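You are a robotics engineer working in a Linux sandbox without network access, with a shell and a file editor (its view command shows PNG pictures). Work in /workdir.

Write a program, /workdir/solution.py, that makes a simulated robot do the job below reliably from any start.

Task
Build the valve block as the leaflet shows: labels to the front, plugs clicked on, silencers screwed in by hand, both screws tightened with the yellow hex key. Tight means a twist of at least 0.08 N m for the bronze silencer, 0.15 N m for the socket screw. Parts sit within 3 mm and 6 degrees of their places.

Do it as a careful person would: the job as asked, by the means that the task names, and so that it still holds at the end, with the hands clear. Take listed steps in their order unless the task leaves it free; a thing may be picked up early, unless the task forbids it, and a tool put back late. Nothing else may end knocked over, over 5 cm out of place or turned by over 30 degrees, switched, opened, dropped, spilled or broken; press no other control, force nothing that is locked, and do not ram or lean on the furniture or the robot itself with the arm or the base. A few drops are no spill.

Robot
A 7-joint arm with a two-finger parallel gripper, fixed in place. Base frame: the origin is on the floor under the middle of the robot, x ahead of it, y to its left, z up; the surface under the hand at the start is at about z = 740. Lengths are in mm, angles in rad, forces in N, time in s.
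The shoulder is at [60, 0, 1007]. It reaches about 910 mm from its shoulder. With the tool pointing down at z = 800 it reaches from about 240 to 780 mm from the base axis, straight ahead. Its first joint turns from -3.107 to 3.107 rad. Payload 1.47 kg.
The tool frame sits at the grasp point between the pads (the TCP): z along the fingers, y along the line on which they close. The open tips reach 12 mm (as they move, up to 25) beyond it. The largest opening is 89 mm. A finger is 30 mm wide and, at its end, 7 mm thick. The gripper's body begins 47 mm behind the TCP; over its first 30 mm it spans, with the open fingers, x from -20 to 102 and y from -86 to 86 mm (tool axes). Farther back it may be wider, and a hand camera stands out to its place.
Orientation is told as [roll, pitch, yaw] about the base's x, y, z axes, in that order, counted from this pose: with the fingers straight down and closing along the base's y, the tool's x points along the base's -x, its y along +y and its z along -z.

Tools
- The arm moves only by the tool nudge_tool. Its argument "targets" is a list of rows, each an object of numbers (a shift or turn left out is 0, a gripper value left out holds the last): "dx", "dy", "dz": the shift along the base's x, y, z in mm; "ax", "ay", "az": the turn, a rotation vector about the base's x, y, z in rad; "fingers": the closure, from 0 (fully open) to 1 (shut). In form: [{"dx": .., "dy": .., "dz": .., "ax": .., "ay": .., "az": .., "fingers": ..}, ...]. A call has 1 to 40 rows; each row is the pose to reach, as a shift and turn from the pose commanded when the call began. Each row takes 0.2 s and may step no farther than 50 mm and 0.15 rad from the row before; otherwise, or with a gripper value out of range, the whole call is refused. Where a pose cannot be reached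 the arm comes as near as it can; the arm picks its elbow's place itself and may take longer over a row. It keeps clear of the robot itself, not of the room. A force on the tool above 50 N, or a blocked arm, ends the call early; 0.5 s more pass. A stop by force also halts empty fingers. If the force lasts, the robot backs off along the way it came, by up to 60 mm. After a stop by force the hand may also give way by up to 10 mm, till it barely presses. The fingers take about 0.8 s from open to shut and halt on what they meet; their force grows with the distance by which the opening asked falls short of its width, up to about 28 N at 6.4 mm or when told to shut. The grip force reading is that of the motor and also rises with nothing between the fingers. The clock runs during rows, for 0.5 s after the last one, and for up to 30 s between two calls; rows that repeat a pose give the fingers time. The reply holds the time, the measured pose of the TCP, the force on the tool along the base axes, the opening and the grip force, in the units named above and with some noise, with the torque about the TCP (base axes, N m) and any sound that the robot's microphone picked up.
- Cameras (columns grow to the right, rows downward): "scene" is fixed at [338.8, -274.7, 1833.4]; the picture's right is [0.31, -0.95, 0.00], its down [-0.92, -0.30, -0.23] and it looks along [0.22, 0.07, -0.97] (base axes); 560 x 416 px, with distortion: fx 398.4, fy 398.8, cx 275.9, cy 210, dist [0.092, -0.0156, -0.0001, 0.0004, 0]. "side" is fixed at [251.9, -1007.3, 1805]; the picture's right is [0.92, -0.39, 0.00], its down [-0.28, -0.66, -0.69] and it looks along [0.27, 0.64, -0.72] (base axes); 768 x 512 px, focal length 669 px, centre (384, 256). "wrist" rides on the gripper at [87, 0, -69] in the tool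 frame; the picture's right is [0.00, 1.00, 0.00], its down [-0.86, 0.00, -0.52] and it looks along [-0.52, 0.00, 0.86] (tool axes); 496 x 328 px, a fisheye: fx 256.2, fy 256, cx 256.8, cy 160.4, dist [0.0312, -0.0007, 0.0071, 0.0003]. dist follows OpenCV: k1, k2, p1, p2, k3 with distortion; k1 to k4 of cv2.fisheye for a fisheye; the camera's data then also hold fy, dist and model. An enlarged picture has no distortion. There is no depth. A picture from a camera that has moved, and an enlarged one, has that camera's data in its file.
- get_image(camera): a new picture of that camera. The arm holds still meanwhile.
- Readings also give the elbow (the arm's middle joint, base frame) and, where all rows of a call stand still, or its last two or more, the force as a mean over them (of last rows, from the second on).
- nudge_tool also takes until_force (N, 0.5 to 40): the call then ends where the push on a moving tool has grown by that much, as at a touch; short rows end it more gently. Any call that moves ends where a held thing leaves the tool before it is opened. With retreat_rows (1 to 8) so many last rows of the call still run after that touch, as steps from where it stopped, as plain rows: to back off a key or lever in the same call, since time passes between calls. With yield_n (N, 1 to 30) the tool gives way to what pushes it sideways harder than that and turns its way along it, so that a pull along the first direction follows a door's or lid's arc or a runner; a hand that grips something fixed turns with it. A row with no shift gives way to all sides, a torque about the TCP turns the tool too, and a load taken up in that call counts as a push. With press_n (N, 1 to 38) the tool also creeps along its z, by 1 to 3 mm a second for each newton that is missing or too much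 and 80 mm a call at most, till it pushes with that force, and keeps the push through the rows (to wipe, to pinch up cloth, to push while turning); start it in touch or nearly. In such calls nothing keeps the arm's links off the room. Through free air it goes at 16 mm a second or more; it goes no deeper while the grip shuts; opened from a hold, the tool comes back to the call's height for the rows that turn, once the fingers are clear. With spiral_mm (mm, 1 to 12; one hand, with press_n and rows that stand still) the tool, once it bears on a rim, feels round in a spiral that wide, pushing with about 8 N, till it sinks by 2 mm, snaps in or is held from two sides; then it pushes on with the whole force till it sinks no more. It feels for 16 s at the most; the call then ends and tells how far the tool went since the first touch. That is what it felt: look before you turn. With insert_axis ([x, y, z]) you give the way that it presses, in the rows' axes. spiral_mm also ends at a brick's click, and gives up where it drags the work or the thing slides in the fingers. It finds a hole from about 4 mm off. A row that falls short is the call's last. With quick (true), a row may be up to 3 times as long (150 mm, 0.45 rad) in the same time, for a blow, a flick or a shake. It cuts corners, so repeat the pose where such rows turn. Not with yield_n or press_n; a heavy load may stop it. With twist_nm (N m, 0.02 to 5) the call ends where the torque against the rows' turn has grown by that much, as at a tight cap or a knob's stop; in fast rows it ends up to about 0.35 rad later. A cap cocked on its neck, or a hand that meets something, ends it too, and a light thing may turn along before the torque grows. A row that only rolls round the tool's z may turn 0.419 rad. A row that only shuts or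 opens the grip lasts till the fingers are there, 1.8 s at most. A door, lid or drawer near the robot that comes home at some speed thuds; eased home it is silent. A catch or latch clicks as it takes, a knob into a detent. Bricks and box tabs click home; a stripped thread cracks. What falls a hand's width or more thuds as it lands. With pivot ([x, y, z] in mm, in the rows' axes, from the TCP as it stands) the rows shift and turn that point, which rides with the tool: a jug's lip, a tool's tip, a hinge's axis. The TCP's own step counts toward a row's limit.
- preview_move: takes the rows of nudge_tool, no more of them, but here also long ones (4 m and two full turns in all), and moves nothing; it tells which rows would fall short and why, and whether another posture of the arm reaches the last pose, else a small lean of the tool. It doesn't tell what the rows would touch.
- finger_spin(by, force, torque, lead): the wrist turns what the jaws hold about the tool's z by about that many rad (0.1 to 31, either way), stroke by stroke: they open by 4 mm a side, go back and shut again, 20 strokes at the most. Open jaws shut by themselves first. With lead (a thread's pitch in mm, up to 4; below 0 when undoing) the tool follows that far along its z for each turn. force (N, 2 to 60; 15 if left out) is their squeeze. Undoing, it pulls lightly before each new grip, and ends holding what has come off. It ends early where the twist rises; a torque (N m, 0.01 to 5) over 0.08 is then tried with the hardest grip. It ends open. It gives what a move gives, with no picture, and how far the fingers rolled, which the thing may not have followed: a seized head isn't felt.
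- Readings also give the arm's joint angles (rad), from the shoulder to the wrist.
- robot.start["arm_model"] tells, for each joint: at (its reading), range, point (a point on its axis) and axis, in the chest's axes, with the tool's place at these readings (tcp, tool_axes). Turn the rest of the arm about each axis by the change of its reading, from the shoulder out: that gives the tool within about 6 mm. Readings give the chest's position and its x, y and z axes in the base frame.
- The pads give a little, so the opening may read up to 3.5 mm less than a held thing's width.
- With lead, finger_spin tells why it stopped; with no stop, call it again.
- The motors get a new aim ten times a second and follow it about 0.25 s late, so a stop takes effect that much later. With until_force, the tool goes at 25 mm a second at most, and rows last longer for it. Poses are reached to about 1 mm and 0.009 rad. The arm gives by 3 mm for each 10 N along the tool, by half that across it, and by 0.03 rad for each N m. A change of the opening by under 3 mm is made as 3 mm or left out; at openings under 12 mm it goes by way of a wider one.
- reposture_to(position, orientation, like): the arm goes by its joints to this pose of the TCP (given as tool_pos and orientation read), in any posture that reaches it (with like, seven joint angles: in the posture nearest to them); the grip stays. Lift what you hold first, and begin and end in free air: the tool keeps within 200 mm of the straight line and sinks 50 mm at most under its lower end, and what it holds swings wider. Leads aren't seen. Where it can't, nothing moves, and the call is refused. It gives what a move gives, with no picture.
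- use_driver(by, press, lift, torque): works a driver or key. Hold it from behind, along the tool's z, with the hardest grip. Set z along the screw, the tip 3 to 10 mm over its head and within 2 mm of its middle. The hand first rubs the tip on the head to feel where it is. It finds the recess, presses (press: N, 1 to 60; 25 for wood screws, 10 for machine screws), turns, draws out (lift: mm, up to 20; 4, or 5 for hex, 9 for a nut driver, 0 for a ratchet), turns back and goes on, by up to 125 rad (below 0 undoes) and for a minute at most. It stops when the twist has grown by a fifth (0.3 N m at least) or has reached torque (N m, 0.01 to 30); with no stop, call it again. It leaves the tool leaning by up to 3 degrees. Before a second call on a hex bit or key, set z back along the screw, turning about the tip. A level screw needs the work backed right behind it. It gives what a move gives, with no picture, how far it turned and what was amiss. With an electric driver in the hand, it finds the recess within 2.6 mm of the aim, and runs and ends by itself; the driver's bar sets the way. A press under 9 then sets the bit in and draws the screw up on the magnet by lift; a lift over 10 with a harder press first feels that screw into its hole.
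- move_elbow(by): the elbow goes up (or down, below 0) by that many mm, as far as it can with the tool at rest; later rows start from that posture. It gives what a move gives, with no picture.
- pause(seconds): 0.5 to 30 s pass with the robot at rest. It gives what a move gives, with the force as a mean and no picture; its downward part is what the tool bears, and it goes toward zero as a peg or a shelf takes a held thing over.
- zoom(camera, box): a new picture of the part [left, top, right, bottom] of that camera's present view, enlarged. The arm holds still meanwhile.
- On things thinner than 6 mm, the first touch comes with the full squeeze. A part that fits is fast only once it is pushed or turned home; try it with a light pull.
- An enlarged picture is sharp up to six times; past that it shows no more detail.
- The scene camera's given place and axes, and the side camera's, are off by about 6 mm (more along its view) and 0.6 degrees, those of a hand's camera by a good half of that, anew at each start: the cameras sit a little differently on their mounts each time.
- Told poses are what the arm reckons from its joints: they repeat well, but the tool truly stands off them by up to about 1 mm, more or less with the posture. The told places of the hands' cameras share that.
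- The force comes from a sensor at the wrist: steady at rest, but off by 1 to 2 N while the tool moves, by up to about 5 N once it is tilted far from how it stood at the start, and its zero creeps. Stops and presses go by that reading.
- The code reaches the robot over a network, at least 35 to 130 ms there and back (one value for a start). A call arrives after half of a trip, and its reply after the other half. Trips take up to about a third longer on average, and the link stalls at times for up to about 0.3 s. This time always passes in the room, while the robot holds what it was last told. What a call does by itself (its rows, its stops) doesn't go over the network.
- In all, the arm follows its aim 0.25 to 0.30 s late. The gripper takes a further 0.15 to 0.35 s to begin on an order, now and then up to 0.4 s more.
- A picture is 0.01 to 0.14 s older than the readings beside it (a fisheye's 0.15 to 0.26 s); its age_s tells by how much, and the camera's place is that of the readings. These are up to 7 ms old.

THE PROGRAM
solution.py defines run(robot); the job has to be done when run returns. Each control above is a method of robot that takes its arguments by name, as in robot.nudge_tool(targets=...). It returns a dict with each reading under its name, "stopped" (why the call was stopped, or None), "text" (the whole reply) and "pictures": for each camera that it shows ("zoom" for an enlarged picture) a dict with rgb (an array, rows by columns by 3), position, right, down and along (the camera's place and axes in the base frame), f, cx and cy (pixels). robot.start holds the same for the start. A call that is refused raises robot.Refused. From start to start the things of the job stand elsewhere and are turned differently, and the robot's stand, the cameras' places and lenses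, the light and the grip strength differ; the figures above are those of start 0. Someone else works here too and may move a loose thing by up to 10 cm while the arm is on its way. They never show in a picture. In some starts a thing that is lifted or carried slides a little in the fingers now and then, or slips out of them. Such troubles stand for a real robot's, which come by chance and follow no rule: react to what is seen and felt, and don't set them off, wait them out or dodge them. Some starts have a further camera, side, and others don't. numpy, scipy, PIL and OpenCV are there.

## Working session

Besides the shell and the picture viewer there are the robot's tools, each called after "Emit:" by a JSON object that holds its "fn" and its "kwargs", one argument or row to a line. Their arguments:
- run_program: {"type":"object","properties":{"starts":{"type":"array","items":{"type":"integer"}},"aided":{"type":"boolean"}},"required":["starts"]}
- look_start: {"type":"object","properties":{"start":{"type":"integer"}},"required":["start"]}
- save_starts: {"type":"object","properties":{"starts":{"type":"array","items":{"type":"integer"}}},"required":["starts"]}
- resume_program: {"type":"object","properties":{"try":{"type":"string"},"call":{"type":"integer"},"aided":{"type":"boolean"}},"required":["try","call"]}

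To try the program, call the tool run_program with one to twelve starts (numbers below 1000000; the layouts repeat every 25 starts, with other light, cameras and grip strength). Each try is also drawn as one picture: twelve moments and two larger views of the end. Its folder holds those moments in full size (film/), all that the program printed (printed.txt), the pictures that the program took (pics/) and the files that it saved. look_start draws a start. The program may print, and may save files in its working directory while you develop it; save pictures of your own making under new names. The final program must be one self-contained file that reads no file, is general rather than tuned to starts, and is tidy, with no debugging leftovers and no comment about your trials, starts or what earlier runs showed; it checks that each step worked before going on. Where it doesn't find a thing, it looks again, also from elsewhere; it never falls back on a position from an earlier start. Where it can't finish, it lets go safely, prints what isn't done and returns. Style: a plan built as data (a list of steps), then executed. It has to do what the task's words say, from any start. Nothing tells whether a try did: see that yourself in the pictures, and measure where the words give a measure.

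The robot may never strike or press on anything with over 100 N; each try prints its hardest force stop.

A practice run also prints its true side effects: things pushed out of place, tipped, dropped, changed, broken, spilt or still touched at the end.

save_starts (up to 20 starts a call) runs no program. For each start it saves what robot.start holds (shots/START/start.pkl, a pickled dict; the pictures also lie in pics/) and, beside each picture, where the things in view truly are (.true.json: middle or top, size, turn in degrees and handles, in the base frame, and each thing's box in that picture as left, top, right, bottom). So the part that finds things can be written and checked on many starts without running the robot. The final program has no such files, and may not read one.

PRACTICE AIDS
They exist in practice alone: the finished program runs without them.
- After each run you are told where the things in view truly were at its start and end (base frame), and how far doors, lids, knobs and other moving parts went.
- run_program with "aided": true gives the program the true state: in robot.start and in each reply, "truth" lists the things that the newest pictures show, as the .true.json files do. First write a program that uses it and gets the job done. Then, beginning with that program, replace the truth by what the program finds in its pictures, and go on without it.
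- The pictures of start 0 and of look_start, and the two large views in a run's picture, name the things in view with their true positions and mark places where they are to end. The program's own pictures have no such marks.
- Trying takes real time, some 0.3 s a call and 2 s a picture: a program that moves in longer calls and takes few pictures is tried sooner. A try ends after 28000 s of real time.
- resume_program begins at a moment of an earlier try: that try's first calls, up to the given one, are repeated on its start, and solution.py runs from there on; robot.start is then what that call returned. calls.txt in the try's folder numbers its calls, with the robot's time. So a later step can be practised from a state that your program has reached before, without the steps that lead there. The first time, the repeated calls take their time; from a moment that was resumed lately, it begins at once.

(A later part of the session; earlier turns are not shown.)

```bash
cd /workdir; cat src/d_view.py src/f_world.py
```

```text
# ---------------------------------------------------------------- pictures

# Each paint's hue and the half width round it (degrees), and its least and most saturation, with the bench as grey.
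HUES = {'blue': (222, 22, 0.45, 2), 'navy': (226, 26, 0.14, 0.75), 'red': (0, 13, 0.38, 2), 'orange': (25, 13, 0.33, 2),
        'yellow': (53, 17, 0.3, 2), 'brass': (47, 21, 0.3, 2), 'bronze': (27, 12, 0.2, 0.58)}
EDGE_BIAS = 0.12
Placed = namedtuple('Placed', 'shape pose')
Proof = namedtuple('Proof', 'area shown paint edges merit')


def ramp(values, middle, width):
    return np.clip((values - middle) / width + 0.5, 0, 1)


def coarse(spacing):
    """The nearest of a few standard spacings, so that sampled shapes can be reused."""
    return 2 ** (round(3 * math.log2(spacing)) / 3)


@functools.lru_cache(maxsize=None)
def fingers(opening):
    """The fingers and their links at an opening in whole millimetres, in the tool frame."""
    tip = tip_depth(opening)
    return Shape(*(block(width, outer - inner, tip - back, tip - front, (0, side * (opening + inner + outer) / 2))
                   for width, inner, outer, front, back in ((30, 0.6, 7, 0, 18), (30, 0.6, 14, 17, 45),
                                                            (34, 2, 26, 36, 60), (34, 2, 55, 48, 90))
                   for side in (-1, 1)))


class Eye:
    """The hand's camera: its pose in the tool frame, its lens and its colour cast."""

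    def __init__(self, picture, tool):
        self.lens = picture
        self.mount = invert(tool) @ pose(picture['position'], np.c_[picture['right'], picture['down'], picture['along']])
        self.mount[:3, :3] = turn(turn_of(self.mount))
        self.cast = np.ones(3, np.float32)

    def box(self, seen, radius):
        """The part of the fisheye picture that holds a ball, whose middle is given in the camera's frame."""
        lens, off = self.lens, math.atan2(norm(seen[:2]), seen[2])
        middle = np.array([lens['cx'], lens['cy']]) + lens['f'] * off * level(heading(seen))[:2]
        size = np.array(lens['rgb'].shape[1::-1])
        half = np.clip(lens['f'] * math.atan2(radius, norm(seen)), 35, size.min() / 2)
        middle = np.clip(middle, half, size - half)
        return [int(round(side)) for side in (*(middle - half), *(middle + half))]


class View:
    """An undistorted picture from the hand's camera, with the pose and opening that the hand had."""

    def __init__(self, picture, tool, opening, eye):
        self.rgb = picture['rgb']
        self.focal, self.centre = picture['f'], np.array([picture['cx'], picture['cy']])
        self.size = np.array(self.rgb.shape[1::-1])
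        self.tool, self.eye, self.fingers = tool, eye, Placed(fingers(round(opening)), tool)
        self.smooth = cv2.GaussianBlur(np.sqrt(self.rgb.astype(np.float32) + 8) * 16, (0, 0), 0.7)
        self.grain = float(np.median(np.linalg.norm(np.diff(self.smooth, axis=1), axis=2)))

    @property
    def camera(self):
        return self.tool @ self.eye.mount

    def pixels(self, points):
        seen = carry(invert(self.camera), points)
        return seen[..., :2] / np.maximum(seen[..., 2:], 1.0) * self.focal + self.centre

    def holds(self, pixels, border=4):
        return ((pixels > border) & (pixels < self.size - 1 - border)).all(-1)

    def brightness(self, points):
        columns, rows = np.clip(np.round(self.pixels(points)), 0, self.size - 1).astype(int).T
        return self.smooth[rows, columns].max(1)

    def point_at(self, pixel, height):
        """Where the ray of this pixel meets the level plane at this height."""
        ray = self.camera[:3, :3] @ np.r_[(np.asarray(pixel) - self.centre) / self.focal, 1]
        return self.camera[:3, 3] + ray * (height - self.camera[2, 3]) / min(ray[2], -1e-3)

    def scale(self, point):
        """Millimetres per pixel at this point."""
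        return max(carry(invert(self.camera), point)[2], 30.0) / self.focal

    def covered(self, placed, grown):
        """The mask of the pixels that these placed shapes cover, grown by some pixels."""
        mask = np.zeros(self.size[::-1], np.uint8)
        for thing in placed:
            for piece in thing.shape.pieces:
                corners = np.clip(self.pixels(carry(thing.pose, corners_of(piece))), -20000, 20000)
                cv2.fillConvexPoly(mask, cv2.convexHull(np.round(corners).astype(np.int32)), 1)
        return cv2.dilate(mask, np.ones((2 * grown + 1,) * 2, np.uint8)) > 0

    def hidden(self, points, screens):
        """Which of the points lie behind or deep within these placed shapes."""
        hidden, eye = np.zeros(len(points), bool), self.camera[:3, 3]
        points = points + 3 * (eye - points) / np.linalg.norm(eye - points, axis=1, keepdims=True)
        middle = points.mean(0) if len(points) else eye
        ray, width = eye - middle, np.linalg.norm(points - middle, axis=1).max(initial=0)
        for screen in screens:
            off = carry(screen.pose, screen.shape.middle) - middle
            if norm(off - ray * np.clip(off @ ray / (ray @ ray + 1e-9), 0, 1)) < screen.shape.radius + width:
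                inward = invert(screen.pose)
                hidden |= screen.shape.hides(carry(inward, points), carry(inward, eye), 0.3)
        return hidden

    def paints(self):
        """For each paint and pixel: 1 where it is that paint, -1 where it is not, 0 where the picture cannot tell."""
        def hsv(blur):
            colours = cv2.GaussianBlur(self.rgb.astype(np.float32), (0, 0), blur) / self.eye.cast
            return cv2.split(cv2.cvtColor(colours / 255, cv2.COLOR_RGB2HSV))

        def hued(name, hue, saturation, value):
            middle, half, least, most = HUES[name]
            return (ramp(-np.abs(wrap(hue - middle, 360)), -half, 6) * ramp(saturation, least, 0.12)
                    * ramp(-saturation, -most, 0.08) * ramp(value * saturation, 0.05, 0.03))

        hue, saturation, value = sharp = hsv(0.8)
        maps = {name: hued(name, *sharp) for name in HUES}
        distance = max(norm(self.point_at(self.size / 2, BENCH + 40) - self.camera[:3, 3]), 90)
        maps['bronze'] = hued('bronze', *hsv(1.5 * self.focal / distance))      # blurred over its speckles
        blind = self.covered([self.fingers], 3)
        bright = value / np.median(value[~blind & (saturation <= max(0.2, np.median(saturation)))])
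        maps['black'] = ramp(-bright, -0.62, 0.4) * ramp(-saturation * bright, -0.2, 0.08)
        maps['grey'] = ramp(-saturation, -0.28, 0.1)
        maps['mirror'] = np.ones_like(value)
        warm = ramp(saturation * np.cos(np.radians(hue - 45)), 0.06, 0.03)
        maps['white'] = 0.45 + (warm - 0.45) * maps['grey'] * ramp(bright, 0.5, 0.1)     # colours may be print on it
        stack = np.array([2 * maps[name] - 1 for name in PAINTS], np.float32) * ~blind
        stack[:, [0, -1], :] = stack[:, :, [0, -1]] = 0
        return stack

    def painted(self, frames, points, normals, paints):
        """For a shape's skin at each of some poses: how its points' paints agree, the solid angles that they fill,
        and a score. A paint that the bare bench shows too earns nothing."""
        frames = invert(self.camera) @ np.asarray(frames)
        axes = frames[:, :3, :3].transpose(0, 2, 1)
        seen = points @ axes + frames[:, None, :3, 3]
        pixels = seen[..., :2] / np.maximum(seen[..., 2:], 1.0) * self.focal + self.centre
        columns, rows = np.moveaxis(np.clip(np.round(pixels), 0, self.size - 1).astype(int), -1, 0)
        filled = np.maximum(-(seen * (normals @ axes)).sum(-1), 0) / np.square(seen).sum(-1) ** 1.5
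        marks = self.paints[paints, rows, columns]
        return marks, filled, (np.minimum(marks, paints > PAINTS.index('grey')) * filled).sum(1)

    def faces(self, shape, frame, screens):
        """The part of a shape's skin that faces the camera and that nothing hides."""
        eye = carry(invert(frame), self.camera[:3, 3])
        points, normals, paints = shape.skin(coarse(max(shape.radius / 14, 2 * self.scale(carry(frame, shape.middle)))))
        keep = ((eye - points) * normals).sum(1) > 0
        lifted = points[keep] + 0.02 * normals[keep] / np.linalg.norm(normals[keep], axis=1, keepdims=True)
        keep[keep] = ~shape.hides(lifted, eye, 0) & ~self.hidden(carry(frame, lifted), screens)
        return points[keep], normals[keep], paints[keep]

    def edges(self, shape, frame, screens):
        """Points on the edges of a shape that should show, the edges' directions, and the points' spacing."""
        spacing = coarse(max(3 * self.scale(carry(frame, shape.middle)), shape.radius / 120))
        points, ways = shape.edges(carry(invert(frame), self.camera[:3, 3]), spacing)
        points, ways = carry(frame, points), ways @ frame[:3, :3].T
        keep = self.holds(self.pixels(points))
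        keep[keep] = ~self.hidden(points[keep], [*screens, self.fingers])
        return points[keep], ways[keep], spacing

    def edges_near(self, points, ways, reach):
        """For points on a model's edges: the picture's edge near each, the direction across it, and its strength."""
        pixels = self.pixels(points)
        along = self.pixels(points + 0.1 * ways) - pixels
        along /= np.linalg.norm(along, axis=1, keepdims=True) + 1e-12
        across = np.c_[-along[:, 1], along[:, 0]]
        steps = np.arange(-math.ceil(reach) - 1, math.ceil(reach) + 1.01, 0.5)
        profile = 0
        for side in (-1.5, 0, 1.5):
            grid = (pixels[:, None] + across[:, None] * steps[:, None] + along[:, None] * side).astype(np.float32)
            profile = profile + cv2.remap(self.smooth, grid[..., 0], grid[..., 1], cv2.INTER_LINEAR,
                                          borderMode=cv2.BORDER_REPLICATE) / 3
        slope, steps = np.linalg.norm(profile[:, 2:] - profile[:, :-2], axis=2), steps[1:-1]
        peak = (slope[:, 1:-1] > slope[:, :-2]) & (slope[:, 1:-1] >= slope[:, 2:])
        merit = np.where(peak, np.sqrt(slope[:, 1:-1]) * np.exp(-0.5 * (steps[1:-1] / (0.8 * reach)) ** 2), 0)
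        rows, best = np.arange(len(points)), merit.argmax(1) + 1
        before, top, after = slope[rows, best - 1], slope[rows, best], slope[rows, best + 1]
        offset = steps[best] + 0.25 * (before - after) / np.minimum(before - 2 * top + after, -1e-6)
        strength = np.where(merit.max(1) > 0, np.clip((top - 1.5 * self.grain - 0.5) / 6, 0, 1), 0)
        return np.where(strength > 0, offset, 0), across, strength


def slide(shape, frame, views, screens, step, plane=np.eye(3)):
    """Slides and turns a shape till its paints lie best on those in the views. Gives its pose and score.

    It keeps to the plane of the first two of these axes.
    """
    faces = [(view, view.faces(shape, frame, screens)) for view in views]
    finest = min(view.scale(carry(frame, shape.middle)) for view in views)
    for _ in range(80):
        middle = carry(frame, shape.middle)
        tries = np.repeat([swung(frame, middle, plane[:, 2] * side * step / shape.radius) for side in (0, -1, 1)], 9, axis=0)
        tries[:, :3, 3] += step * np.array(list(itertools.product((0, -1, 1), repeat=2)) * 3) @ plane[:, :2].T
        scores = sum(view.painted(tries, *skin)[2] for view, skin in faces)
        frame = tries[scores.argmax()]
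        if not scores.argmax():
            step /= 2
            if step < max(finest / 2, 0.2):
                break
    return frame, scores.max()


def fit(shape, start, views, slack, basis=None, reach=3.0, screens=(), begin=(0,) * 6):
    """Lays a shape's edges on those in the views, from a pose that is up to `reach` mm off.

    `slack` is how far the pose may shift and turn in the axes of `basis` (level axes at its middle if left out), and
    `begin` is the shift and turn that is tried first.
    """
    basis = pose(carry(start, shape.middle)) if basis is None else basis
    change, firmness = np.array(begin, float), np.diag(1 / np.square(slack))
    frame = basis @ twist(change) @ invert(basis) @ start
    for share in (1, 1, 0.7, 0.5, 0.3, 0.15, 0, 0):
        normal, right = firmness.copy(), firmness @ -change
        for view in views:
            points, ways, _ = view.edges(shape, frame, screens)
            if len(points) < 8:
                continue
            middle, scale = points.mean(0), view.scale(points.mean(0))
            pixels_reach = max(reach * share / scale, 0.6 / scale, 2.0)
            offset, across, strength = view.edges_near(points, ways, pixels_reach)
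            seen = carry(invert(view.camera), points)
            slant = -(across * seen[:, :2]).sum(1, keepdims=True) / seen[:, 2:]
            pull = np.c_[across, slant] * view.focal / seen[:, 2:] @ view.camera[:3, :3].T
            rows = np.c_[pull @ basis[:3, :3], np.cross(carry(invert(basis), points) - change[:3], pull @ basis[:3, :3])]
            weight = strength / (1 + (offset / (0.35 * pixels_reach)) ** 2) * min(1, 150 / len(points)) / 0.5 ** 2
            # Light and blur bias all edges of one picture alike: allow for a small false shift, zoom and turn.
            size = math.sqrt(((points - middle) ** 2).sum(1).mean())
            bias = max(EDGE_BIAS, 0.3 * scale) * np.c_[pull, np.cross(points - middle, pull) / size,
                                                       pull @ (middle - view.camera[:3, 3]) / size]
            rows, shared = np.c_[rows, offset], bias.T * weight
            sums = rows.T @ (rows * weight[:, None])
            sums -= (shared @ rows).T @ np.linalg.solve(shared @ bias + np.eye(7), shared @ rows)
            normal, right = normal + sums[:6, :6], right + sums[:6, 6]
        change += np.linalg.solve(normal, right)
        frame = basis @ twist(change) @ invert(basis) @ start
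    return frame


def judge(shape, frame, views, screens=()):
    """How well the views bear out a shape at a pose.

    Gives the area in view, the share of the shape that is within the pictures, the shares of its paint and of its
    edges that agree with them, and a merit by which rival poses can be ranked.
    """
    area = whole = agreed = earned = length = borne = 1e-6
    for view in views:
        (marks,), (filled,), (score,) = view.painted([frame], *view.faces(shape, frame, screens))
        square = norm(carry(frame, shape.middle) - view.camera[:3, 3]) ** 2
        area, whole = area + square * filled @ (marks != 0), whole + square * filled.sum()
        agreed, earned = agreed + square * filled @ marks, earned + square * score
        points, ways, spacing = view.edges(shape, frame, screens)
        if len(points):
            scale = view.scale(points.mean(0))
            offset, _, strength = view.edges_near(points, ways, max(0.6 / scale, 2.0))
            borne += spacing * np.minimum(2 * strength, 1) @ (np.abs(offset) < max(1.0, 0.35 / scale))
            length += spacing * len(points)
    return Proof(area, area / whole, 0.5 + 0.5 * agreed / area, borne / (length + 1), earned / 10 + 2 * borne - length)


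def settle(shape, start, view, slack, basis=None, screens=()):
    """The best of several fits to a close view, which begin at a pose and round it. Gives the pose and its proof."""
    levers = np.repeat([1, shape.radius], 3)
    begins = [np.zeros(6)] + [np.eye(6)[axis] * by / levers for by in (1.3, -1.3, 3, -3) for axis in range(6)
                              if slack[axis] * levers[axis] > 0.7 * abs(by)]
    best = None
    for begin in begins:
        frame = fit(shape, start, [view], slack, basis, 2, screens, begin)
        proof = judge(shape, frame, [view], screens)
        if best is None or proof.merit > best[1].merit + 5:
            best = frame, proof
        if proof.edges > 0.88:
            break
    return best


# ---------------------------------------------------------------- finding things

RESTING = (5, 5, 0.2, 0.003, 0.003, 0.2)        # the slack of a thing on a level surface
LOOSE = (8, 8, 8, 0.02, 0.02, 0.1)              # and of one seen by a camera that is not calibrated yet
FREE = (4, 4, 8, 0.25, 0.25, 0.25)              # and of one that leans on another
LEANS = [lean * level(math.tau * step / count) for lean, count in ((0.25, 6), (0.55, 10)) for step in range(count)]
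Guess = namedtuple('Guess', 'kind pose proof')


class Thing:
    def __init__(self, kind, frame):
        self.kind, self.shape, self.pose = kind, kind.shape, frame
        self.fixed = kind is MANIFOLD       # it is not expected to move
        self.clicked = False                # it was heard to snap home
        self.failures = 0                   # of tries to pick it
        self.views = []                     # the close ones that showed it where it is now

    @property
    def middle(self):
        return carry(self.pose, self.shape.middle)


def sound(proof):
    return min(proof.shown, proof.edges) > 0.45 and proof.paint + proof.edges > (1.3 if proof.paint > 0.62 else 1.5)


def guesses(kind, starts, views, screens, slack=RESTING, most=4):
    """The distinct poses to which the best of these starts settle, the likeliest first."""
    shape, step, distinct = kind.shape, kind.shape.radius / 3, []
    slid = sorted((slide(shape, start, views, screens, step) for start in starts), key=lambda pair: -pair[1])
    for frame, score in slid:
        if score > max(0, 0.7 * slid[0][1]) and len(distinct) < most and all(kind.apart(frame, other) for other in distinct):
            distinct.append(frame)
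    distinct += [swung(frame, carry(frame, shape.middle), Z * HALF) for frame in distinct[:1]]
    found = []
    for frame in distinct:
        scale = min(view.scale(frame[:3, 3]) for view in views)
        frame = fit(shape, slide(shape, frame, views, screens, step)[0], views, slack,
                    reach=max(2.0, 4 * scale, shape.radius / 25), screens=screens)
        proof = judge(shape, frame, views, screens)
        toppled = (1 - frame[2, 2]) ** 2 * 20 * scale       # a coarse picture needs more to show an unusual pose
        found.append(Guess(kind, frame, proof._replace(merit=proof.merit - toppled)))
    return sorted(found, key=lambda guess: -guess.proof.merit)


def leaning(kind, flat, view, screens):
    """The poses of a thing that leans on another that a view bears out well, given the best guesses of it lying flat."""
    starts = [swung(guess.pose, carry(guess.pose, kind.heart), lean) for guess in flat if guess.proof.paint > 0.6 for lean in LEANS]
    found = guesses(kind, starts, [view], screens, FREE, 8)
    found = guesses(kind, [guess.pose for guess in found[:3]], [view], screens, FREE)
    return [guess._replace(proof=guess.proof._replace(merit=guess.proof.merit - 15)) for guess in found if guess.proof.edges > 0.7]


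def right_way_round(thing, views):
    """The pose of a thing that looks nearly alike from both ends, by the vote of some views."""
    found = [guess for view in views for guess in guesses(thing.kind, [thing.pose], [view], (), LOOSE)]
    sides = [[guess for guess in found if side * guess.pose[:, 0] @ thing.pose[:, 0] > 0] for side in (1, -1)]
    winners = max(sides, key=lambda side: sum(guess.proof.merit for guess in side))
    return max(winners, key=lambda guess: guess.proof.merit).pose


def calibrate(eye, manifold, views):
    """Finds how the camera sits on the hand, and where the manifold stands, from views of it from several sides.

    Gives how far, in mm, the views still disagree.
    """
    told, shape = eye.mount, manifold.shape
    manifold.pose = MANIFOLD.standing(turn(Z * heading(manifold.pose[:, 0])), manifold.middle, BENCH)
    for reach, needed in ((5, 2), (3, 2), (2, 3)):
        sightings, start = [], manifold.pose
        for view in views:
            frame = fit(shape, slide(shape, start, [view], (), 4)[0] if reach > 2 else start, [view], LOOSE, reach=reach)
            points = view.edges(shape, frame, ())[0][::8]
            trace('calib', reach, judge(shape, frame, [view]).edges)  # dev
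            if judge(shape, frame, [view]).edges > 0.7:
                sightings.append((view, carry(invert(frame), points), view.pixels(points), view.scale(frame[:3, 3])))
        if len(sightings) < needed:
            return math.inf

        def misses(change):
            eye.mount = told @ twist(change[:6])
            manifold.pose = start @ pose((*change[6:8], 0), turn(Z * change[8]))
            return np.concatenate([(view.pixels(carry(manifold.pose, points)) - pixels).ravel() * scale / len(points) ** 0.5
                                   for view, points, pixels, scale in sightings])

        best = least_squares(lambda change: np.r_[misses(change) / 0.2, change[:3] / 4, change[3:6] / 0.007], np.zeros(9))
    return norm(misses(best.x)) / math.sqrt(len(sightings))


class World:
    """The things whose places are known, and the one in the hand, which is not among them."""

    def __init__(self):
        self.things, self.held = [], None
        self.lost_at = None     # where a thing went missing that has not been looked for yet
        self.decoys = []        # things that a close look did not bear out
        self.upset = False      # a thing has fallen or gone missing, and may lean on another

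    def of(self, kind):
        return [thing for thing in self.things if thing.kind is kind]

    def besides(self, *things):
        return [thing for thing in self.things if thing not in things]

    def loose(self, kind):
        return [thing for thing in self.of(kind) if not thing.fixed]

    def mounted(self, kind, seat):
        """The thing of this kind that has been mounted at a seat, or None."""
        return next((thing for thing in self.of(kind) if thing.fixed and norm((thing.pose - seat)[:2, 3]) < 8), None)

    def lose(self, thing):
        """Forgets a thing that is not where it was thought to be."""
        self.things, self.lost_at, self.upset = self.besides(thing), np.r_[thing.middle[:2], BENCH], True

    def doubt(self, thing):
        """Forgets a thing that may have been something else, and leaves it out of the next search."""
        self.lose(thing)
        self.decoys += [] if self.berthed(thing.kind, thing.pose) else [thing]

    def lacks(self, kind):
        return len(self.of(kind)) + bool(self.held and self.held.kind is kind) < kind.count

    def berths(self, kind):
        """The poses at which holders take a thing of this kind."""
        if kind is KEY:
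            return [stand.pose @ pose(Z * -44) for stand in self.of(STAND)]
        return [tray.pose @ pose(X * slot) for tray in self.of(TRAY) for slot in SLOTS if not kind.folds]

    def berthed(self, kind, frame):
        return any(norm((frame - berth)[:3, 3]) < 8 for berth in self.berths(kind))

    def blobs(self, kind, view):
        """The middles of the patches of a kind's paint that no known thing accounts for."""
        known = [thing for thing in self.things if thing.kind.paint == kind.paint or thing.kind not in (MANIFOLD, TRAY, STAND)]
        paint = view.paints[PAINTS.index(kind.paint)] * ~view.covered(known, 3)
        smallest = np.prod(np.sort(np.ptp(corners_of(kind.shape.pieces[0]), axis=0))[1:]) / 4
        longest = 3 * kind.shape.radius if kind is SCREW else math.inf      # gaps and shadows are black too
        found = []
        for level in (0.3, 0.98) if kind is SCREW else (0.3,):
            _, _, stats, middles = cv2.connectedComponentsWithStats((paint > level).astype(np.uint8))
            for middle, (_, _, width, height, area) in zip(middles[1:], stats[1:]):
                spot = view.point_at(middle, BENCH + 20)
                scale = view.scale(spot)
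                sized = area * scale ** 2 > smallest and max(width, height) * scale < longest
                within = norm(spot - SHOULDER) < (1300 if kind is LEAFLET else 930)
                if sized and within and all(norm(middle - other) * scale > 6 for other in found):
                    found.append(middle)
        return found

    def floor_at(self, spot):
        """The height of the top that a thing would rest on at this spot."""
        tops = [BENCH]
        for thing in self.things:
            if (thing.fixed or thing.kind in (TRAY, STAND)) and thing.pose[2, 2] > 0.99:
                local = carry(invert(thing.pose), spot)
                tops += [thing.pose[2, 3] + piece.high[2] for piece in thing.shape.blocks
                         if ((piece.low < local) & (local < piece.high))[:2].all()]
        return max(tops)

    def starts(self, kind, view, pixel):
        """Poses from which to try a kind on a patch of its paint: first those in a holder, then those on a top."""
        hearts = [(berth, carry(berth, kind.heart)) for berth in self.berths(kind)]
        berths = [berth for berth, heart in hearts if norm(view.pixels(heart) - pixel) * view.scale(heart) < 20]
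        if berths:
            yield [pose(berth[:3, 3], axes) for berth in berths for axes in kind.headings(np.eye(3))]
        resting = []
        for rest in kind.rests:
            raised = carry(kind.standing(rest, Z, 0), kind.heart)[2]
            for floor in {self.floor_at(view.point_at(pixel, BENCH + top + raised)) for top in (0, 26, 36, 52, 76)} | {BENCH}:
                spot = view.point_at(pixel, floor + raised)
                if 0 <= self.floor_at(spot) - floor < 8:
                    resting += [kind.standing(axes, spot, floor) for axes in kind.headings(rest)]
        yield resting

    def likely(self, kind, view, pixel, screens, slack=RESTING, known=()):
        """The poses of a kind that a view bears out at a pixel, the likeliest first. Of a known thing more is asked."""
        found = []
        for starts in self.starts(kind, view, pixel):
            found += guesses(kind, [*known, *starts], [view], screens, slack, 8 if known else 4)
            found.sort(key=lambda guess: -guess.proof.merit)
            if any(sound(guess.proof) and guess.proof.edges > 0.7 * bool(known) for guess in found):
                break
        else:
            found += leaning(kind, found[:4], view, screens) if self.upset else []
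        return sorted((guess for guess in found if sound(guess.proof)), key=lambda guess: -guess.proof.merit)

    def notice(self, views, kinds, slack=RESTING):
        """Adds the things of these kinds that the views show and that are not known yet."""
        found = []
        for kind, view in itertools.product(filter(self.lacks, kinds), views):
            for pixel in self.blobs(kind, view):
                found += [(guess, view) for guess in self.likely(kind, view, pixel, self.things, slack)[:1]]
        for guess, view in sorted(found, key=lambda pair: (not self.berthed(*pair[0][:2]), -pair[0].proof.merit)):
            proof = judge(guess.kind.shape, guess.pose, [view], self.things)
            heart = carry(guess.pose, guess.kind.heart)
            others = self.things + [decoy for decoy in self.decoys if decoy.kind is guess.kind]
            alone = all(thing.shape.distance(carry(invert(thing.pose), [heart]))[0] > 3 for thing in others)
            if sound(proof) and proof.area > 0.7 * guess.proof.area and alone and self.lacks(guess.kind):
                self.things.append(Thing(guess.kind, guess.pose))
                trace('noticed', guess.kind.name, guess.pose, proof)  # dev

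    def review(self, views):
        """Forgets the loose things that the views show to be gone, and adds those that they show anew."""
        for view, thing in itertools.product(views, list(self.things)):
            if not thing.fixed and thing in self.things:
                proof = judge(thing.shape, thing.pose, [view], self.besides(thing))
                if proof.shown > 0.7 and proof.area > thing.shape.radius ** 2 / 2 and proof.paint < 0.55:
                    self.things.remove(thing)
                    trace('gone', thing.kind.name, thing.pose, proof)  # dev
        for kinds in ((LEAFLET,), (TRAY, STAND), (BAR, KEY, VALVE, BLANK, PLUG, SILENCER), (VALVE, PLUG, SILENCER), (SCREW,)):
            self.notice(views, kinds)

    def examine(self, thing, view):
        """Settles a loose thing's pose from a close view.

        Gives the lead of that pose over the best other one, or None if the view does not show the thing.
        """
        kind, screens = thing.kind, self.besides(thing)
        found = self.likely(kind, view, view.pixels(carry(thing.pose, kind.heart)), screens, known=[thing.pose])
        if not found:
            return None
        if norm(carry(found[0].pose, kind.shape.middle) - thing.middle) > 5:
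            thing.views = []

        def merit(guess):
            refits = [(fit(kind.shape, guess.pose, [old], RESTING, reach=2, screens=screens), old) for old in thing.views]
            return guess.proof.merit + sum(judge(kind.shape, frame, [old], screens).merit for frame, old in refits)

        (best, frame), *others = sorted(((merit(guess), guess.pose) for guess in found), key=lambda pair: -pair[0])
        trace('examined', kind.name, frame, found[0].proof, [(round(best - m), round(kind.gap(frame, f))) for m, f in others])  # dev
        thing.pose = settle(kind.shape, kind.like(frame, thing.pose), view, RESTING, screens=screens)[0]
        thing.views = thing.views[-2:] + [view]
        for holder in self.of(STAND if kind is KEY else TRAY) if self.berthed(kind, frame) else ():
            holder.pose = fit(holder.shape, holder.pose, [view], (2, 2, 0.1, 0.003, 0.003, 0.03), screens=self.besides(holder))
        return min((best - rival for rival, other in others if kind.apart(frame, other)), default=math.inf)
```

```bash
cd /workdir; cat src/c_kin.py src/g_arm.py src/h_plan.py
```

```text
# ---------------------------------------------------------------- the arm's geometry

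BENCH = 740.0
SHOULDER = np.array([60.0, 0.0, 1007.0])
UPPER_ARM, FOREARM = (293.0, 52.5), (342.5, -77.5)      # along each link and across it
WRIST_ACROSS, WRIST_ALONG = 76.0, 246.8                 # from the wrist joint to the TCP
STRETCH = 643.0                                         # farthest the wrist joint is sent from the shoulder
ROLL_LIMIT = 2.9                                        # of the last joint, with room to spare
HAND_DOWN = np.diag([-1.0, 1.0, -1.0])


def joints_for(tool, stretch=STRETCH, roll_limit=ROLL_LIMIT):
    """The elbow-up joint angles that put the tool at this pose, or None."""
    upper, fore = math.hypot(*UPPER_ARM), math.hypot(*FOREARM)
    along = tool[:3, 2]
    root = tool[:3, 3] - WRIST_ALONG * along - SHOULDER
    forearm = np.array([root[0], root[1], 0.0])
    for _ in range(25):
        out = forearm - (forearm @ along) * along
        out /= norm(out) + 1e-9
        wrist = root - WRIST_ACROSS * out
        span = min(max(norm(wrist), 100.0), upper + fore - 1e-3)
        swing = heading(wrist)
        pitch = math.atan2(math.hypot(wrist[0], wrist[1]), wrist[2])
        lift = pitch - math.acos((upper ** 2 + span ** 2 - fore ** 2) / (2 * upper * span))
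        drop = pitch + math.acos((fore ** 2 + span ** 2 - upper ** 2) / (2 * fore * span))
        lift, drop = lift - math.atan2(*UPPER_ARM[::-1]), drop - math.atan2(*FOREARM[::-1])
        before = forearm
        forearm = np.array([math.sin(drop) * math.cos(swing), math.sin(drop) * math.sin(swing), math.cos(drop)])
        if norm(forearm - before) < 1e-3:
            break
    else:
        return None
    bend = math.acos(np.clip(forearm @ along, -1, 1))
    if not 200 < norm(wrist) <= stretch or bend < 0.3:
        return None
    hinge, elbow = np.cross(out, along), np.array([-math.sin(swing), math.cos(swing), 0.0])
    forearm_roll = math.atan2(np.cross(elbow, hinge) @ forearm, elbow @ hinge)
    roll = math.atan2(np.cross(out, tool[:3, 0]) @ along, out @ tool[:3, 0])
    if abs(roll) > roll_limit or abs(forearm_roll) > 1.9:
        return None
    return np.array([swing, lift, 0.0, drop - lift, forearm_roll, bend, roll])


def tool_at(joints):
    """The tool's pose at these joint angles."""
    frame = pose(SHOULDER)
    links = [(Z, (0, 0, 0)), (Y, (0, 0, 0)), (Z, (UPPER_ARM[1], 0, UPPER_ARM[0])),
             (Y, (FOREARM[1], 0, FOREARM[0])), (Z, (0, 0, 0)), (Y, (-WRIST_ACROSS, 0, WRIST_ALONG)), (Z, (0, 0, 0))]
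    for (axis, reach), angle in zip(links, joints):
        frame = frame @ pose(axes=turn(axis * angle)) @ pose(reach)
    return frame @ pose(axes=turn(Z * math.pi))


def hand_down(place, yaw):
    return pose(place, turn(Z * yaw) @ HAND_DOWN)


def tip_depth(opening):
    """How far the finger tips reach beyond the TCP at this opening."""
    return math.sqrt(55 ** 2 - (opening / 2 - 9) ** 2) - 30


# ---------------------------------------------------------------- the robot's controls

WIDEST = 89.0
LEVER = np.array([1, 1, 1, 100, 100, 100])      # weighs a pose's turn against its shift


def between(start, end, step=45.0, bend=0.14):
    """The poses on the straight way from one pose to another, without the first."""
    shift, swing = end[:3, 3] - start[:3, 3], turn_of(end[:3, :3] @ start[:3, :3].T)
    count = max(1, math.ceil(max(norm(shift) / step, norm(swing) / bend) - 1e-6))
    return [pose(start[:3, 3] + shift * k / count, turn(swing * k / count) @ start[:3, :3]) for k in range(1, count + 1)]


class Arm:
    """The robot's controls in terms of poses. `aim` is the commanded pose, from which the rows of a move count."""

    def __init__(self, robot):
        self.robot, self.snapped = robot, False
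        self.note(robot.start)
        self.aim = self.tool

    def note(self, reply):
        self.reply, self.opening, self.stopped = reply, reply['opening'], reply['stopped']
        self.tool = pose(reply['tool_pos'], Rotation.from_euler('xyz', reply['orientation']).as_matrix() @ HAND_DOWN)
        self.force, self.moment = np.array(reply['wrist_force']), np.array(reply['moment'])
        self.joints = np.array(reply['joint angles'])
        self.snapped |= any(line.startswith('heard') and 'snap' in line for line in reply['text'].splitlines())

    def follow(self, poses, opening=None, **options):
        """Goes through the poses, one row each, and tells whether it got to the last."""
        for first in range(0, len(poses), 40):
            chunk, start = poses[first:first + 40], self.aim
            rows = [dict(zip(('dx', 'dy', 'dz', 'ax', 'ay', 'az'),
                             map(float, [*(goal - start)[:3, 3], *turn_of(goal[:3, :3] @ start[:3, :3].T)])))
                    for goal in chunk]
            if opening is not None:
                rows[0]['fingers'] = float(np.clip(1 - opening / WIDEST, 0, 1))
            self.note(self.robot.nudge_tool(targets=rows, **options))
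            if not self.stopped and 'out of reach' not in self.reply['text']:
                self.aim = chunk[-1]
                continue
            self.aim = self.tool
            if "row's line" in self.reply['text']:
                line = [step for pair in zip([start, *chunk], chunk) for step in between(*pair, 0.1, 0.001)]
                self.aim = min(line, key=lambda step: norm(twist_of(invert(step) @ self.tool) * LEVER))
            return False
        return True

    def go(self, *goals, step=45.0, bend=0.14, **options):
        """Goes straight to each goal in turn and settles at the last."""
        poses = [row for pair in zip([self.aim, *goals], goals) for row in between(*pair, step, bend)]
        return self.follow(poses + poses[-1:], **options)

    def reposture(self, goal, joints):
        angles = Rotation.from_matrix(goal[:3, :3] @ HAND_DOWN).as_euler('xyz')
        self.note(self.robot.reposture_to(position=goal[:3, 3].tolist(), orientation=angles.tolist(), like=joints.tolist()))
        self.aim = self.tool if self.stopped else goal
        return not self.stopped

    def rest(self):
        self.follow([self.aim] * 2)

    def grip(self, opening):
        self.follow([self.aim], opening)


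# ---------------------------------------------------------------- room to move, and grips

# The hand behind its fingers, with some room to spare: palm, body, wrist, camera and the camera's bracket.
HAND = Shape(block(52, 116, -80, -42), block(88, 124, -175, -72), rod(52, -290, -170),
             block(56, 56, -80, -42, (82, 0)), block(110, 60, -150, -72, (74, 0)))
CAMERA = np.array([87.0, 0.0, -69.0])
SIGHT = np.array([-0.36, 0.0, 0.933])       # a line of sight from the camera that passes the fingers
HOVER = 55.0            # how far over a grip the hand stops to look
STEEPEST = 1.25         # the most that the hand is tilted at the bench
KEY_STRETCH = STRETCH - 22      # leaves enough reach to put the key back after it has slid in the fingers

# A way to hold a kind: the axis that the fingers close along, the width there, the point to centre the pads on,
# and how far the finger tips should and must reach past that point. The first is the one that it is mounted with.
Hold = namedtuple('Hold', 'axis width heart reach least')
HOLDS = {
    VALVE: (Hold(Y, 52, (0, 0, 19), 9, -2), Hold(X, 22, (0, 0, 19), 9, -2), Hold(Z, 34, (0, -14, 17), 9, -2)),
    BLANK: (Hold(Y, 52, (0, 0, 19), 9, -2), Hold(X, 22, (0, 0, 19), 9, -2), Hold(Z, 34, (0, 0, 17), 9, -2)),
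    PLUG: (Hold(Y, 20, (0, 0, 14), 8, -4), Hold(X, 18, (0, 0, 14), 8, -4)),
    BAR: (Hold(Y, 26, (44, 0, 8), 5, 1), Hold(Y, 26, (0, 0, 8), 5, -1), Hold(Z, 14, (0, 0, 7), 8, -1)),
    SILENCER: (Hold(X, 19, (0, 0, 23), 7, 1), Hold(X, 20, (0, 0, 8), 7, 1), Hold(Z, 39, (0, 0, 12.5), 6, 1)),
    SCREW: (Hold(X, 13, (0, 0, 4), 3, -1), Hold(turn(X * 0.15) @ Z, 25, (0, 0, -4.5), 3, -1)),
    KEY: (Hold(X, 76, (0, 0, 97), 9, 3), Hold(Y, 16, (0, 0, 97), 9, 3), Hold(X, 7, (0, 0, 60), 4, 1)),
}
STYLES = [(aside, shallow) for aside in (0, -12, 12) for shallow in (False, True)]       # of a grip where room is short
SEATED = (Z, 2.1)       # the plane that the fingers stay above when a thing is on its seat or in a holder
# `pose` is the thing's, `grip` the tool's in the thing's frame, and `goal` where to set it down for a new grip.
Pick = namedtuple('Pick', 'pose hold grip opening goal')


class Trouble(Exception):
    """A move did not go as planned; the step may be tried again."""


def tilt_of(frame):
    """How far a tool is from pointing straight down."""
    return math.acos(np.clip(-frame[2, 2], -1, 1))


def opened(width, by=8.0):
    return min(width + by, WIDEST)


def lowest(tool, parts):
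    """The height of the lowest point of some shapes that are placed in the tool frame."""
    return min(carry(tool @ frame, shape.hull)[:, 2].min() for shape, frame in parts)


class Room:
    """The bench, and points on the things that are in the way. Distances to them count as `leeway` mm more."""

    def __init__(self, things, leeway=0.0):
        clouds = [carry(thing.pose, thing.shape.cloud) for thing in things]
        self.points = np.vstack([np.zeros((0, 3)), *clouds])
        self.shyness = np.concatenate([[], *(np.full(len(cloud), 10.0 * (thing.kind is LEAFLET) - leeway)
                                             for thing, cloud in zip(things, clouds))])

    def around(self, shape, frame, far=30.0):
        """How far a placed shape is from the nearest thing, or `far` if that is less."""
        corners = carry(frame, shape.hull)
        near = ((self.points > corners.min(0) - far - 10) & (self.points < corners.max(0) + far + 10)).all(1)
        return (shape.distance(carry(invert(frame), self.points[near])) - self.shyness[near]).min(initial=far)

    def for_hand(self, tool, opening):
        """The room that the hand has at this pose; negative if the arm cannot put it there."""
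        over_bench = carry(tool, HAND.hull)[:, 2].min() - BENCH
        if over_bench < 0 or joints_for(tool) is None:
            return -1.0
        return min(over_bench + 3, self.around(HAND, tool) * 1.5, self.around(fingers(round(opening)), tool))

    def for_parts(self, tool, parts):
        """The room that some shapes have that are placed in the tool frame."""
        return min(self.around(shape, tool @ frame) for shape, frame in parts)

    def clears(self, tools, parts, least):
        """Whether such shapes keep off the bench, and have so much room, at all of these poses."""
        return all(lowest(tool, parts) > BENCH + 10 and self.for_parts(tool, parts) >= least for tool in tools)

    def takes(self, tool, opening, rise=HOVER, least=2.0):
        """Whether the hand can come straight down to this pose."""
        return self.for_hand(tool, opening) >= least and joints_for(shifted(tool, Z * rise)) is not None


def variants(kind, frame):
    """The poses of a kind that look the same as this one; of a round thing that lies, those with a nearly level x axis."""
    count = kind.folds or 12
    angles = [math.tau * step / count for step in range(count)]
    if not kind.folds and abs(frame[2, 2]) < 0.99:
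        angles = [heading(frame[2, :2]) + side + roll for roll in (0, -0.25, 0.25) for side in (-QUARTER, QUARTER)]
    return [frame @ pose(axes=turn(Z * angle)) for angle in angles]


def floor_of(kind, axes):
    """The plane, in a thing's frame, that the fingers must stay above when it is set down with these axes."""
    return axes[2], kind.shape.lowest(axes[2]) + 2


def grip_with(kind, hold, axes, floors, aside=0, shallow=False):
    """The tool's pose in a thing's frame that keeps the finger tips off the floors, or None.

    The pads are to lie as near as may be to so far `aside` of the hold's heart, and to reach deep unless `shallow`.
    """
    across, closing, along = axes.T
    least = hold.least + (0 if kind.folds or hold.axis[2] else 4 * (1 - abs(along[2])))     # well past a round side's middle
    shifts = np.arange(-12, 13, 2)
    reach = np.full(len(shifts), float(least + 2 if shallow else max(hold.reach, least + 1)))
    for up, height in floors:
        free = up @ hold.heart + shifts * (up @ across) - 15 * abs(up @ across) - (hold.width / 2 + 12) * abs(up @ closing)
        reach = np.minimum(reach, (free - height) / max(-up @ along, 0.02))
    best = np.argmax(100 * (reach >= least) + reach - 0.25 * np.abs(shifts - aside))
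    if reach[best] < least or any(up @ along > 0.05 for up, _ in floors):
        return None
    return pose(hold.heart + shifts[best] * across + (reach[best] - tip_depth(hold.width)) * along, axes)


def approaches(thing):
    """The ways in which the hand can meet a thing as it lies: its pose, the hold, and the tool's axes in its frame."""
    kind = thing.kind
    for frame, hold, side in itertools.product(variants(kind, thing.pose), HOLDS[kind], (1, -1)):
        if abs(frame[2, :3] @ hold.axis) < 0.6 and (side > 0 or kind.folds or hold.axis[2]):
            for angle in np.radians(np.arange(0, 360, 5)):
                along = turn(hold.axis * angle) @ (X if hold.axis[2] else -Z)
                axes = np.c_[np.cross(side * hold.axis, along), side * hold.axis, along]
                if tilt_of(frame[:3, :3] @ axes) <= STEEPEST:
                    yield frame, hold, axes


def hides_tip(grip):
    """Whether the key's handle comes between the camera and the key's tip in this grip."""
    camera = carry(grip, CAMERA)
    return KEY.shape.hides(np.array([15 * Z + 8 * level(heading(camera))]), camera, 3)[0]


def picks(thing, rest, room, joints, styles=STYLES[:1]):
    """The picks that there is room for and after which the thing can be put into a rest, the best first.

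    With no rest, the thing is to be mounted.
    """
    kind = thing.kind
    floors = [SEATED if rest is None or thing.pose[2, 2] > 0.99 else floor_of(kind, rest)]
    rest = np.eye(3) if rest is None else rest
    floors += [floor_of(kind, rest)]
    for style in styles:
        found = []
        for frame, hold, axes in approaches(thing):
            grip = grip_with(kind, hold, axes, [floor_of(kind, frame[:3, :3]), *floors], *style)
            if grip is None or abs(rest[2] @ hold.axis) > 0.05 or kind is KEY and hides_tip(grip):
                continue
            posture = joints_for(frame @ grip, KEY_STRETCH if kind is KEY else STRETCH)
            if posture is not None and HAND.distance(carry(invert(grip), kind.shape.hull)).min() > 3:
                tilts = np.array([tilt_of(frame @ grip), tilt_of(rest @ axes)])
                awkward = grip[2, 0] < -0.1 if kind is KEY else kind.folds == 1 and grip[0, 0] < 0
                cost = (tilts @ (1 + tilts) + 0.03 * np.abs(posture - joints).sum()
                        + 0.5 * (hold is not HOLDS[kind][0]) + 0.2 * awkward)
                found.append((cost, frame, hold, grip))
        for least, spare in ((5, 14), (2, 14), (1.5, 7)):
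            for _, frame, hold, grip in sorted(found, key=lambda option: option[0]):
                if room.takes(frame @ grip, opened(hold.width, spare), least=least):
                    yield Pick(frame, hold, grip, opened(hold.width, spare), None)


def free_spots(room, kind, near):
    """Places within easy reach where the bench has room for a thing of this kind, the nearest first."""
    spots = [np.array([x, y, BENCH]) for x in range(420, 701, 40) for y in range(-440, 441, 40)]
    spots = sorted((spot for spot in spots if norm(spot[:2] - SHOULDER[:2]) < 640), key=lambda spot: norm(spot - near))
    free = (spot for spot in spots if np.linalg.norm(room.points[:, :2] - spot[:2], axis=1).min() > kind.shape.radius + 30)
    return list(itertools.islice(free, 12))


def clears_bench(kind, hold, grip, rest):
    """Whether the hand stays over the bench when it sets a thing down in this rest."""
    hull = np.vstack([HAND.hull, fingers(round(opened(hold.width))).hull])
    return carry(kind.standing(rest, Z, BENCH) @ grip, hull)[:, 2].min() > BENCH + 0.5


def put_down(kind, hold, grip, rest, room, spots, joints):
    """Where on these spots the hand can set down what it holds, in this rest, the easiest first at each spot."""
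    for spot in spots:
        frames = [kind.standing(turn(Z * step * math.pi / 8) @ rest, spot, BENCH) for step in range(16)]
        postures = [(frame, joints_for(frame @ grip, STRETCH - 10)) for frame in frames]
        for frame, _ in sorted((pair for pair in postures if pair[1] is not None), key=lambda pair: norm(pair[1] - joints)):
            if room.takes(frame @ grip, opened(hold.width), least=4):
                yield frame


def plan_pick(world, thing, serves, joints):
    """A pick whose grip `serves` the work to come; or else one that brings the thing nearer to such a pick; or None."""
    kind, room, verdicts = thing.kind, Room(world.besides(thing)), {}
    spots = free_spots(room, kind, thing.middle)

    def direct(thing):
        for pick in picks(thing, None, room, joints):
            way = (pick.hold.width, *np.round(pick.grip, 2).ravel())
            if way not in verdicts:
                verdicts[way] = serves(pick.hold, pick.grip)
            if verdicts[way]:
                return pick
        return None

    def distinct(thing, rest, styles):
        taken = []
        for pick in picks(thing, rest, room, joints, styles):
            if clears_bench(kind, pick.hold, pick.grip, rest) and all(np.abs(pick.grip - other)[:3, :3].max() > 0.2 for other in taken):
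                taken.append(pick.grip)
                yield pick

    def plan(thing, regrips, effort, styles=STYLES[:1]):
        if not regrips:
            return direct(thing)
        for rest in kind.stations[:1] if regrips == 1 else kind.stations:
            for pick in itertools.islice(distinct(thing, rest, styles), 4):
                goals = put_down(kind, pick.hold, pick.grip, rest, room, spots, joints_for(pick.pose @ pick.grip))
                for goal in itertools.islice(goals, 24):
                    askew = (Thing(kind, swung(goal, carry(goal, kind.heart), Z * angle)) for angle in (-0.12, 0.12))
                    if next(effort) < 200 and all(plan(each, regrips - 1, effort) for each in askew):
                        return pick._replace(goal=goal)
        return None

    def topplings():
        for pick in picks(thing, thing.pose[:3, :3], room, joints, STYLES):
            for leaning in (pick.pose[:3, :3] @ turn(pick.hold.axis * lean) for lean in (1, -1)):
                if tilt_of(leaning @ pick.grip[:3, :3]) < 1.1:
                    yield from (pick._replace(goal=goal) for goal in put_down(kind, pick.hold, pick.grip, leaning, room, spots, joints))

    if not kind.folds and thing.pose[2, 2] < -0.5:      # no grip on a round thing that stands on its head can turn it over
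        return next(topplings(), None)
    return next(filter(None, (plan(thing, regrips, itertools.count(), STYLES) for regrips in range(4))), None)


def drags(thing, room, joints):
    """Where the shut finger tips can bear on a thing's top, and the shifts that draw it into the open; the best first."""
    kind, heart = thing.kind, carry(thing.pose, thing.kind.heart)
    top = np.r_[heart[:2], carry(thing.pose, corners_of(kind.shape.pieces[0]))[:, 2].max()]
    rolling = np.cross(thing.pose[:3, 2], Z) * (not kind.folds)     # the way in which it would roll from under the tips
    shifts = [35 * (way - 0.72 * rolling * (rolling @ way)) for way in map(level, np.arange(16) * math.pi / 8)]
    tight = min(room.around(kind.shape, thing.pose), 3) - 0.5

    def gain(shift):
        reach = norm((heart + shift - SHOULDER)[:2])
        return room.around(kind.shape, shifted(thing.pose, shift), 45) - 0.2 * abs(reach - 480) - 0.1 * shift @ thing.pose[:3, 2]

    found = []
    for yaw, aside, lean in itertools.product(np.arange(24) * math.pi / 12, (0, -6, 6, -11, 11), (0, 0.5)):
        tool = hand_down(top + aside * level(yaw) + Z * tip_depth(0), yaw)
        tool = swung(tool, top, np.cross(level(heading(top - SHOULDER)), Z) * lean)
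        if room.takes(tool, 0, least=1.5):
            cost = 4 * lean + abs(aside) / 11 - abs(rolling @ level(yaw)) + 0.05 * np.abs(joints_for(tool) - joints).sum()
            found.append((cost - 0.3 * min(room.for_hand(tool, 0), 5), tool))
    for shift in sorted(shifts, key=gain, reverse=True):
        if all(room.around(kind.shape, shifted(thing.pose, shift * share)) > tight for share in (0.3, 0.6, 1)):
            for _, tool in sorted(found, key=lambda pair: pair[0]):
                if all(room.takes(shifted(tool, shift * share), 0, least=1.5) for share in (0.5, 1)):
                    yield tool, shift


def arcs(room, tool, about, opening, first, last):
    """The unbroken runs of angles between two bounds through which the tool can swing about an upright."""
    runs, before = [[]], None
    for angle in np.arange(first, last + 0.01, math.pi / 24):
        swing = swung(tool, about, Z * angle)
        joints = joints_for(swing, STRETCH - 15) if room.takes(swing, opening, 36) else None
        if joints is None or before is not None and np.abs(joints - before).max() > 0.6:
            runs.append([])
        runs[-1] += [] if joints is None else [angle]
        before = joints
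    return runs


def sector(room, tool, about, opening):
    """The highest and the lowest angle of the widest swing, of a little over half a turn at most, about an upright."""
    widest = max(arcs(room, tool, about, opening, -HALF, 2.5 * HALF), key=len)[:48] or [0.0]
    spare = max(0, len(widest) - 29) // 2
    return widest[-1 - spare], widest[spare]


def seat_for(seat, kind, room, hold, grip):
    """The like of a seat at which there is room to mount a thing with this grip, and to turn it; or None."""
    if kind in (SILENCER, SCREW, KEY):
        if tilt_of(seat @ grip) > 0.85 or not any(hold is each for each in HOLDS[kind][:1 + (kind is KEY)]):
            return None
        high, low = sector(room, shifted(seat @ grip, Z * 3), seat[:3, 3], hold.width if kind is KEY else opened(hold.width))
        return swung(seat, seat[:3, 3], Z * high) if high - low > (1.3 if kind is KEY else 0.5) else None
    if hold is not HOLDS[kind][0] or tilt_of(seat @ grip) > 0.2 or kind is BAR and grip[0, 0] < 0:
        return None
    return next((frame for frame in sorted(variants(kind, seat), key=lambda frame: -(frame @ grip)[:3, 0] @ seat[:3, 0])
                 if room.takes(frame @ grip, opened(hold.width))), None)


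def route(room, start, goal, joints, parts):
    """The lowest clear way between two poses: straight up, then by the joints, and straight down.

    Gives the poses along its middle part, or None.
    """
    def raised(tool, height):
        if height < lowest(tool, parts) + 3:
            return tool
        up, inward = shifted(tool, Z * (height - lowest(tool, parts))), -level(heading(tool[:3, 3] - SHOULDER))
        drawn = (shifted(up, inward * by) for by in range(0, 240, 12))
        return next((each for each in drawn if joints_for(each, roll_limit=4) is not None), None)

    def usual(tool):
        posture = joints_for(tool, math.inf, 4)
        return joints if posture is None else posture

    margins = [min(room.for_parts(end, parts) - 1, 8) for end in (start, goal)]
    for height in BENCH + np.arange(55, 400, 22):
        first, last = raised(start, height), raised(goal, height)
        if first is None or last is None or joints_for(last) is None:
            continue
        before = joints + wrap(usual(first) - usual(start))     # the elbow may have strayed from its usual place
        swing = joints_for(last) - before
        shares = np.linspace(0, 1, 2 + int(norm(swing * [30, 30, 15, 25, 12, 15, 8])))
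        way = [first, *(tool_at(before + share * swing) for share in shares[1:-1]), last]
        if (room.clears(between(start, first, 15), parts, margins[0]) and room.clears(between(goal, last, 15), parts, margins[1])
                and room.clears(way, parts, 12)):
            return way
    return None


def viewpoints(point, distance, side, joints):
    """Poses from which the hand's camera sees a point from a distance, and from one side if given; the best first."""
    found = []
    for step, nod, lean in itertools.product(range(16), (0, 0.3, -0.3), (0, 0.35, 0.7)):
        axes = turn(np.cross(level(heading(point - SHOULDER)), Z) * lean) @ turn(Z * step * math.pi / 8) @ HAND_DOWN @ turn(Y * nod)
        tool = pose(point - axes @ (CAMERA + distance * SIGHT), axes)
        posture = joints_for(tool, STRETCH - 5)
        if posture is not None:
            wanted = -Z if side is None else -0.8 * Z - 0.6 * level(side)
            found.append((norm(axes @ SIGHT - wanted) * (1 if side is None else 3) + 0.6 * tilt_of(tool)
                          + 0.05 * np.abs(posture - joints).sum(), tool))
    return [tool for _, tool in sorted(found, key=lambda pair: pair[0])]
```

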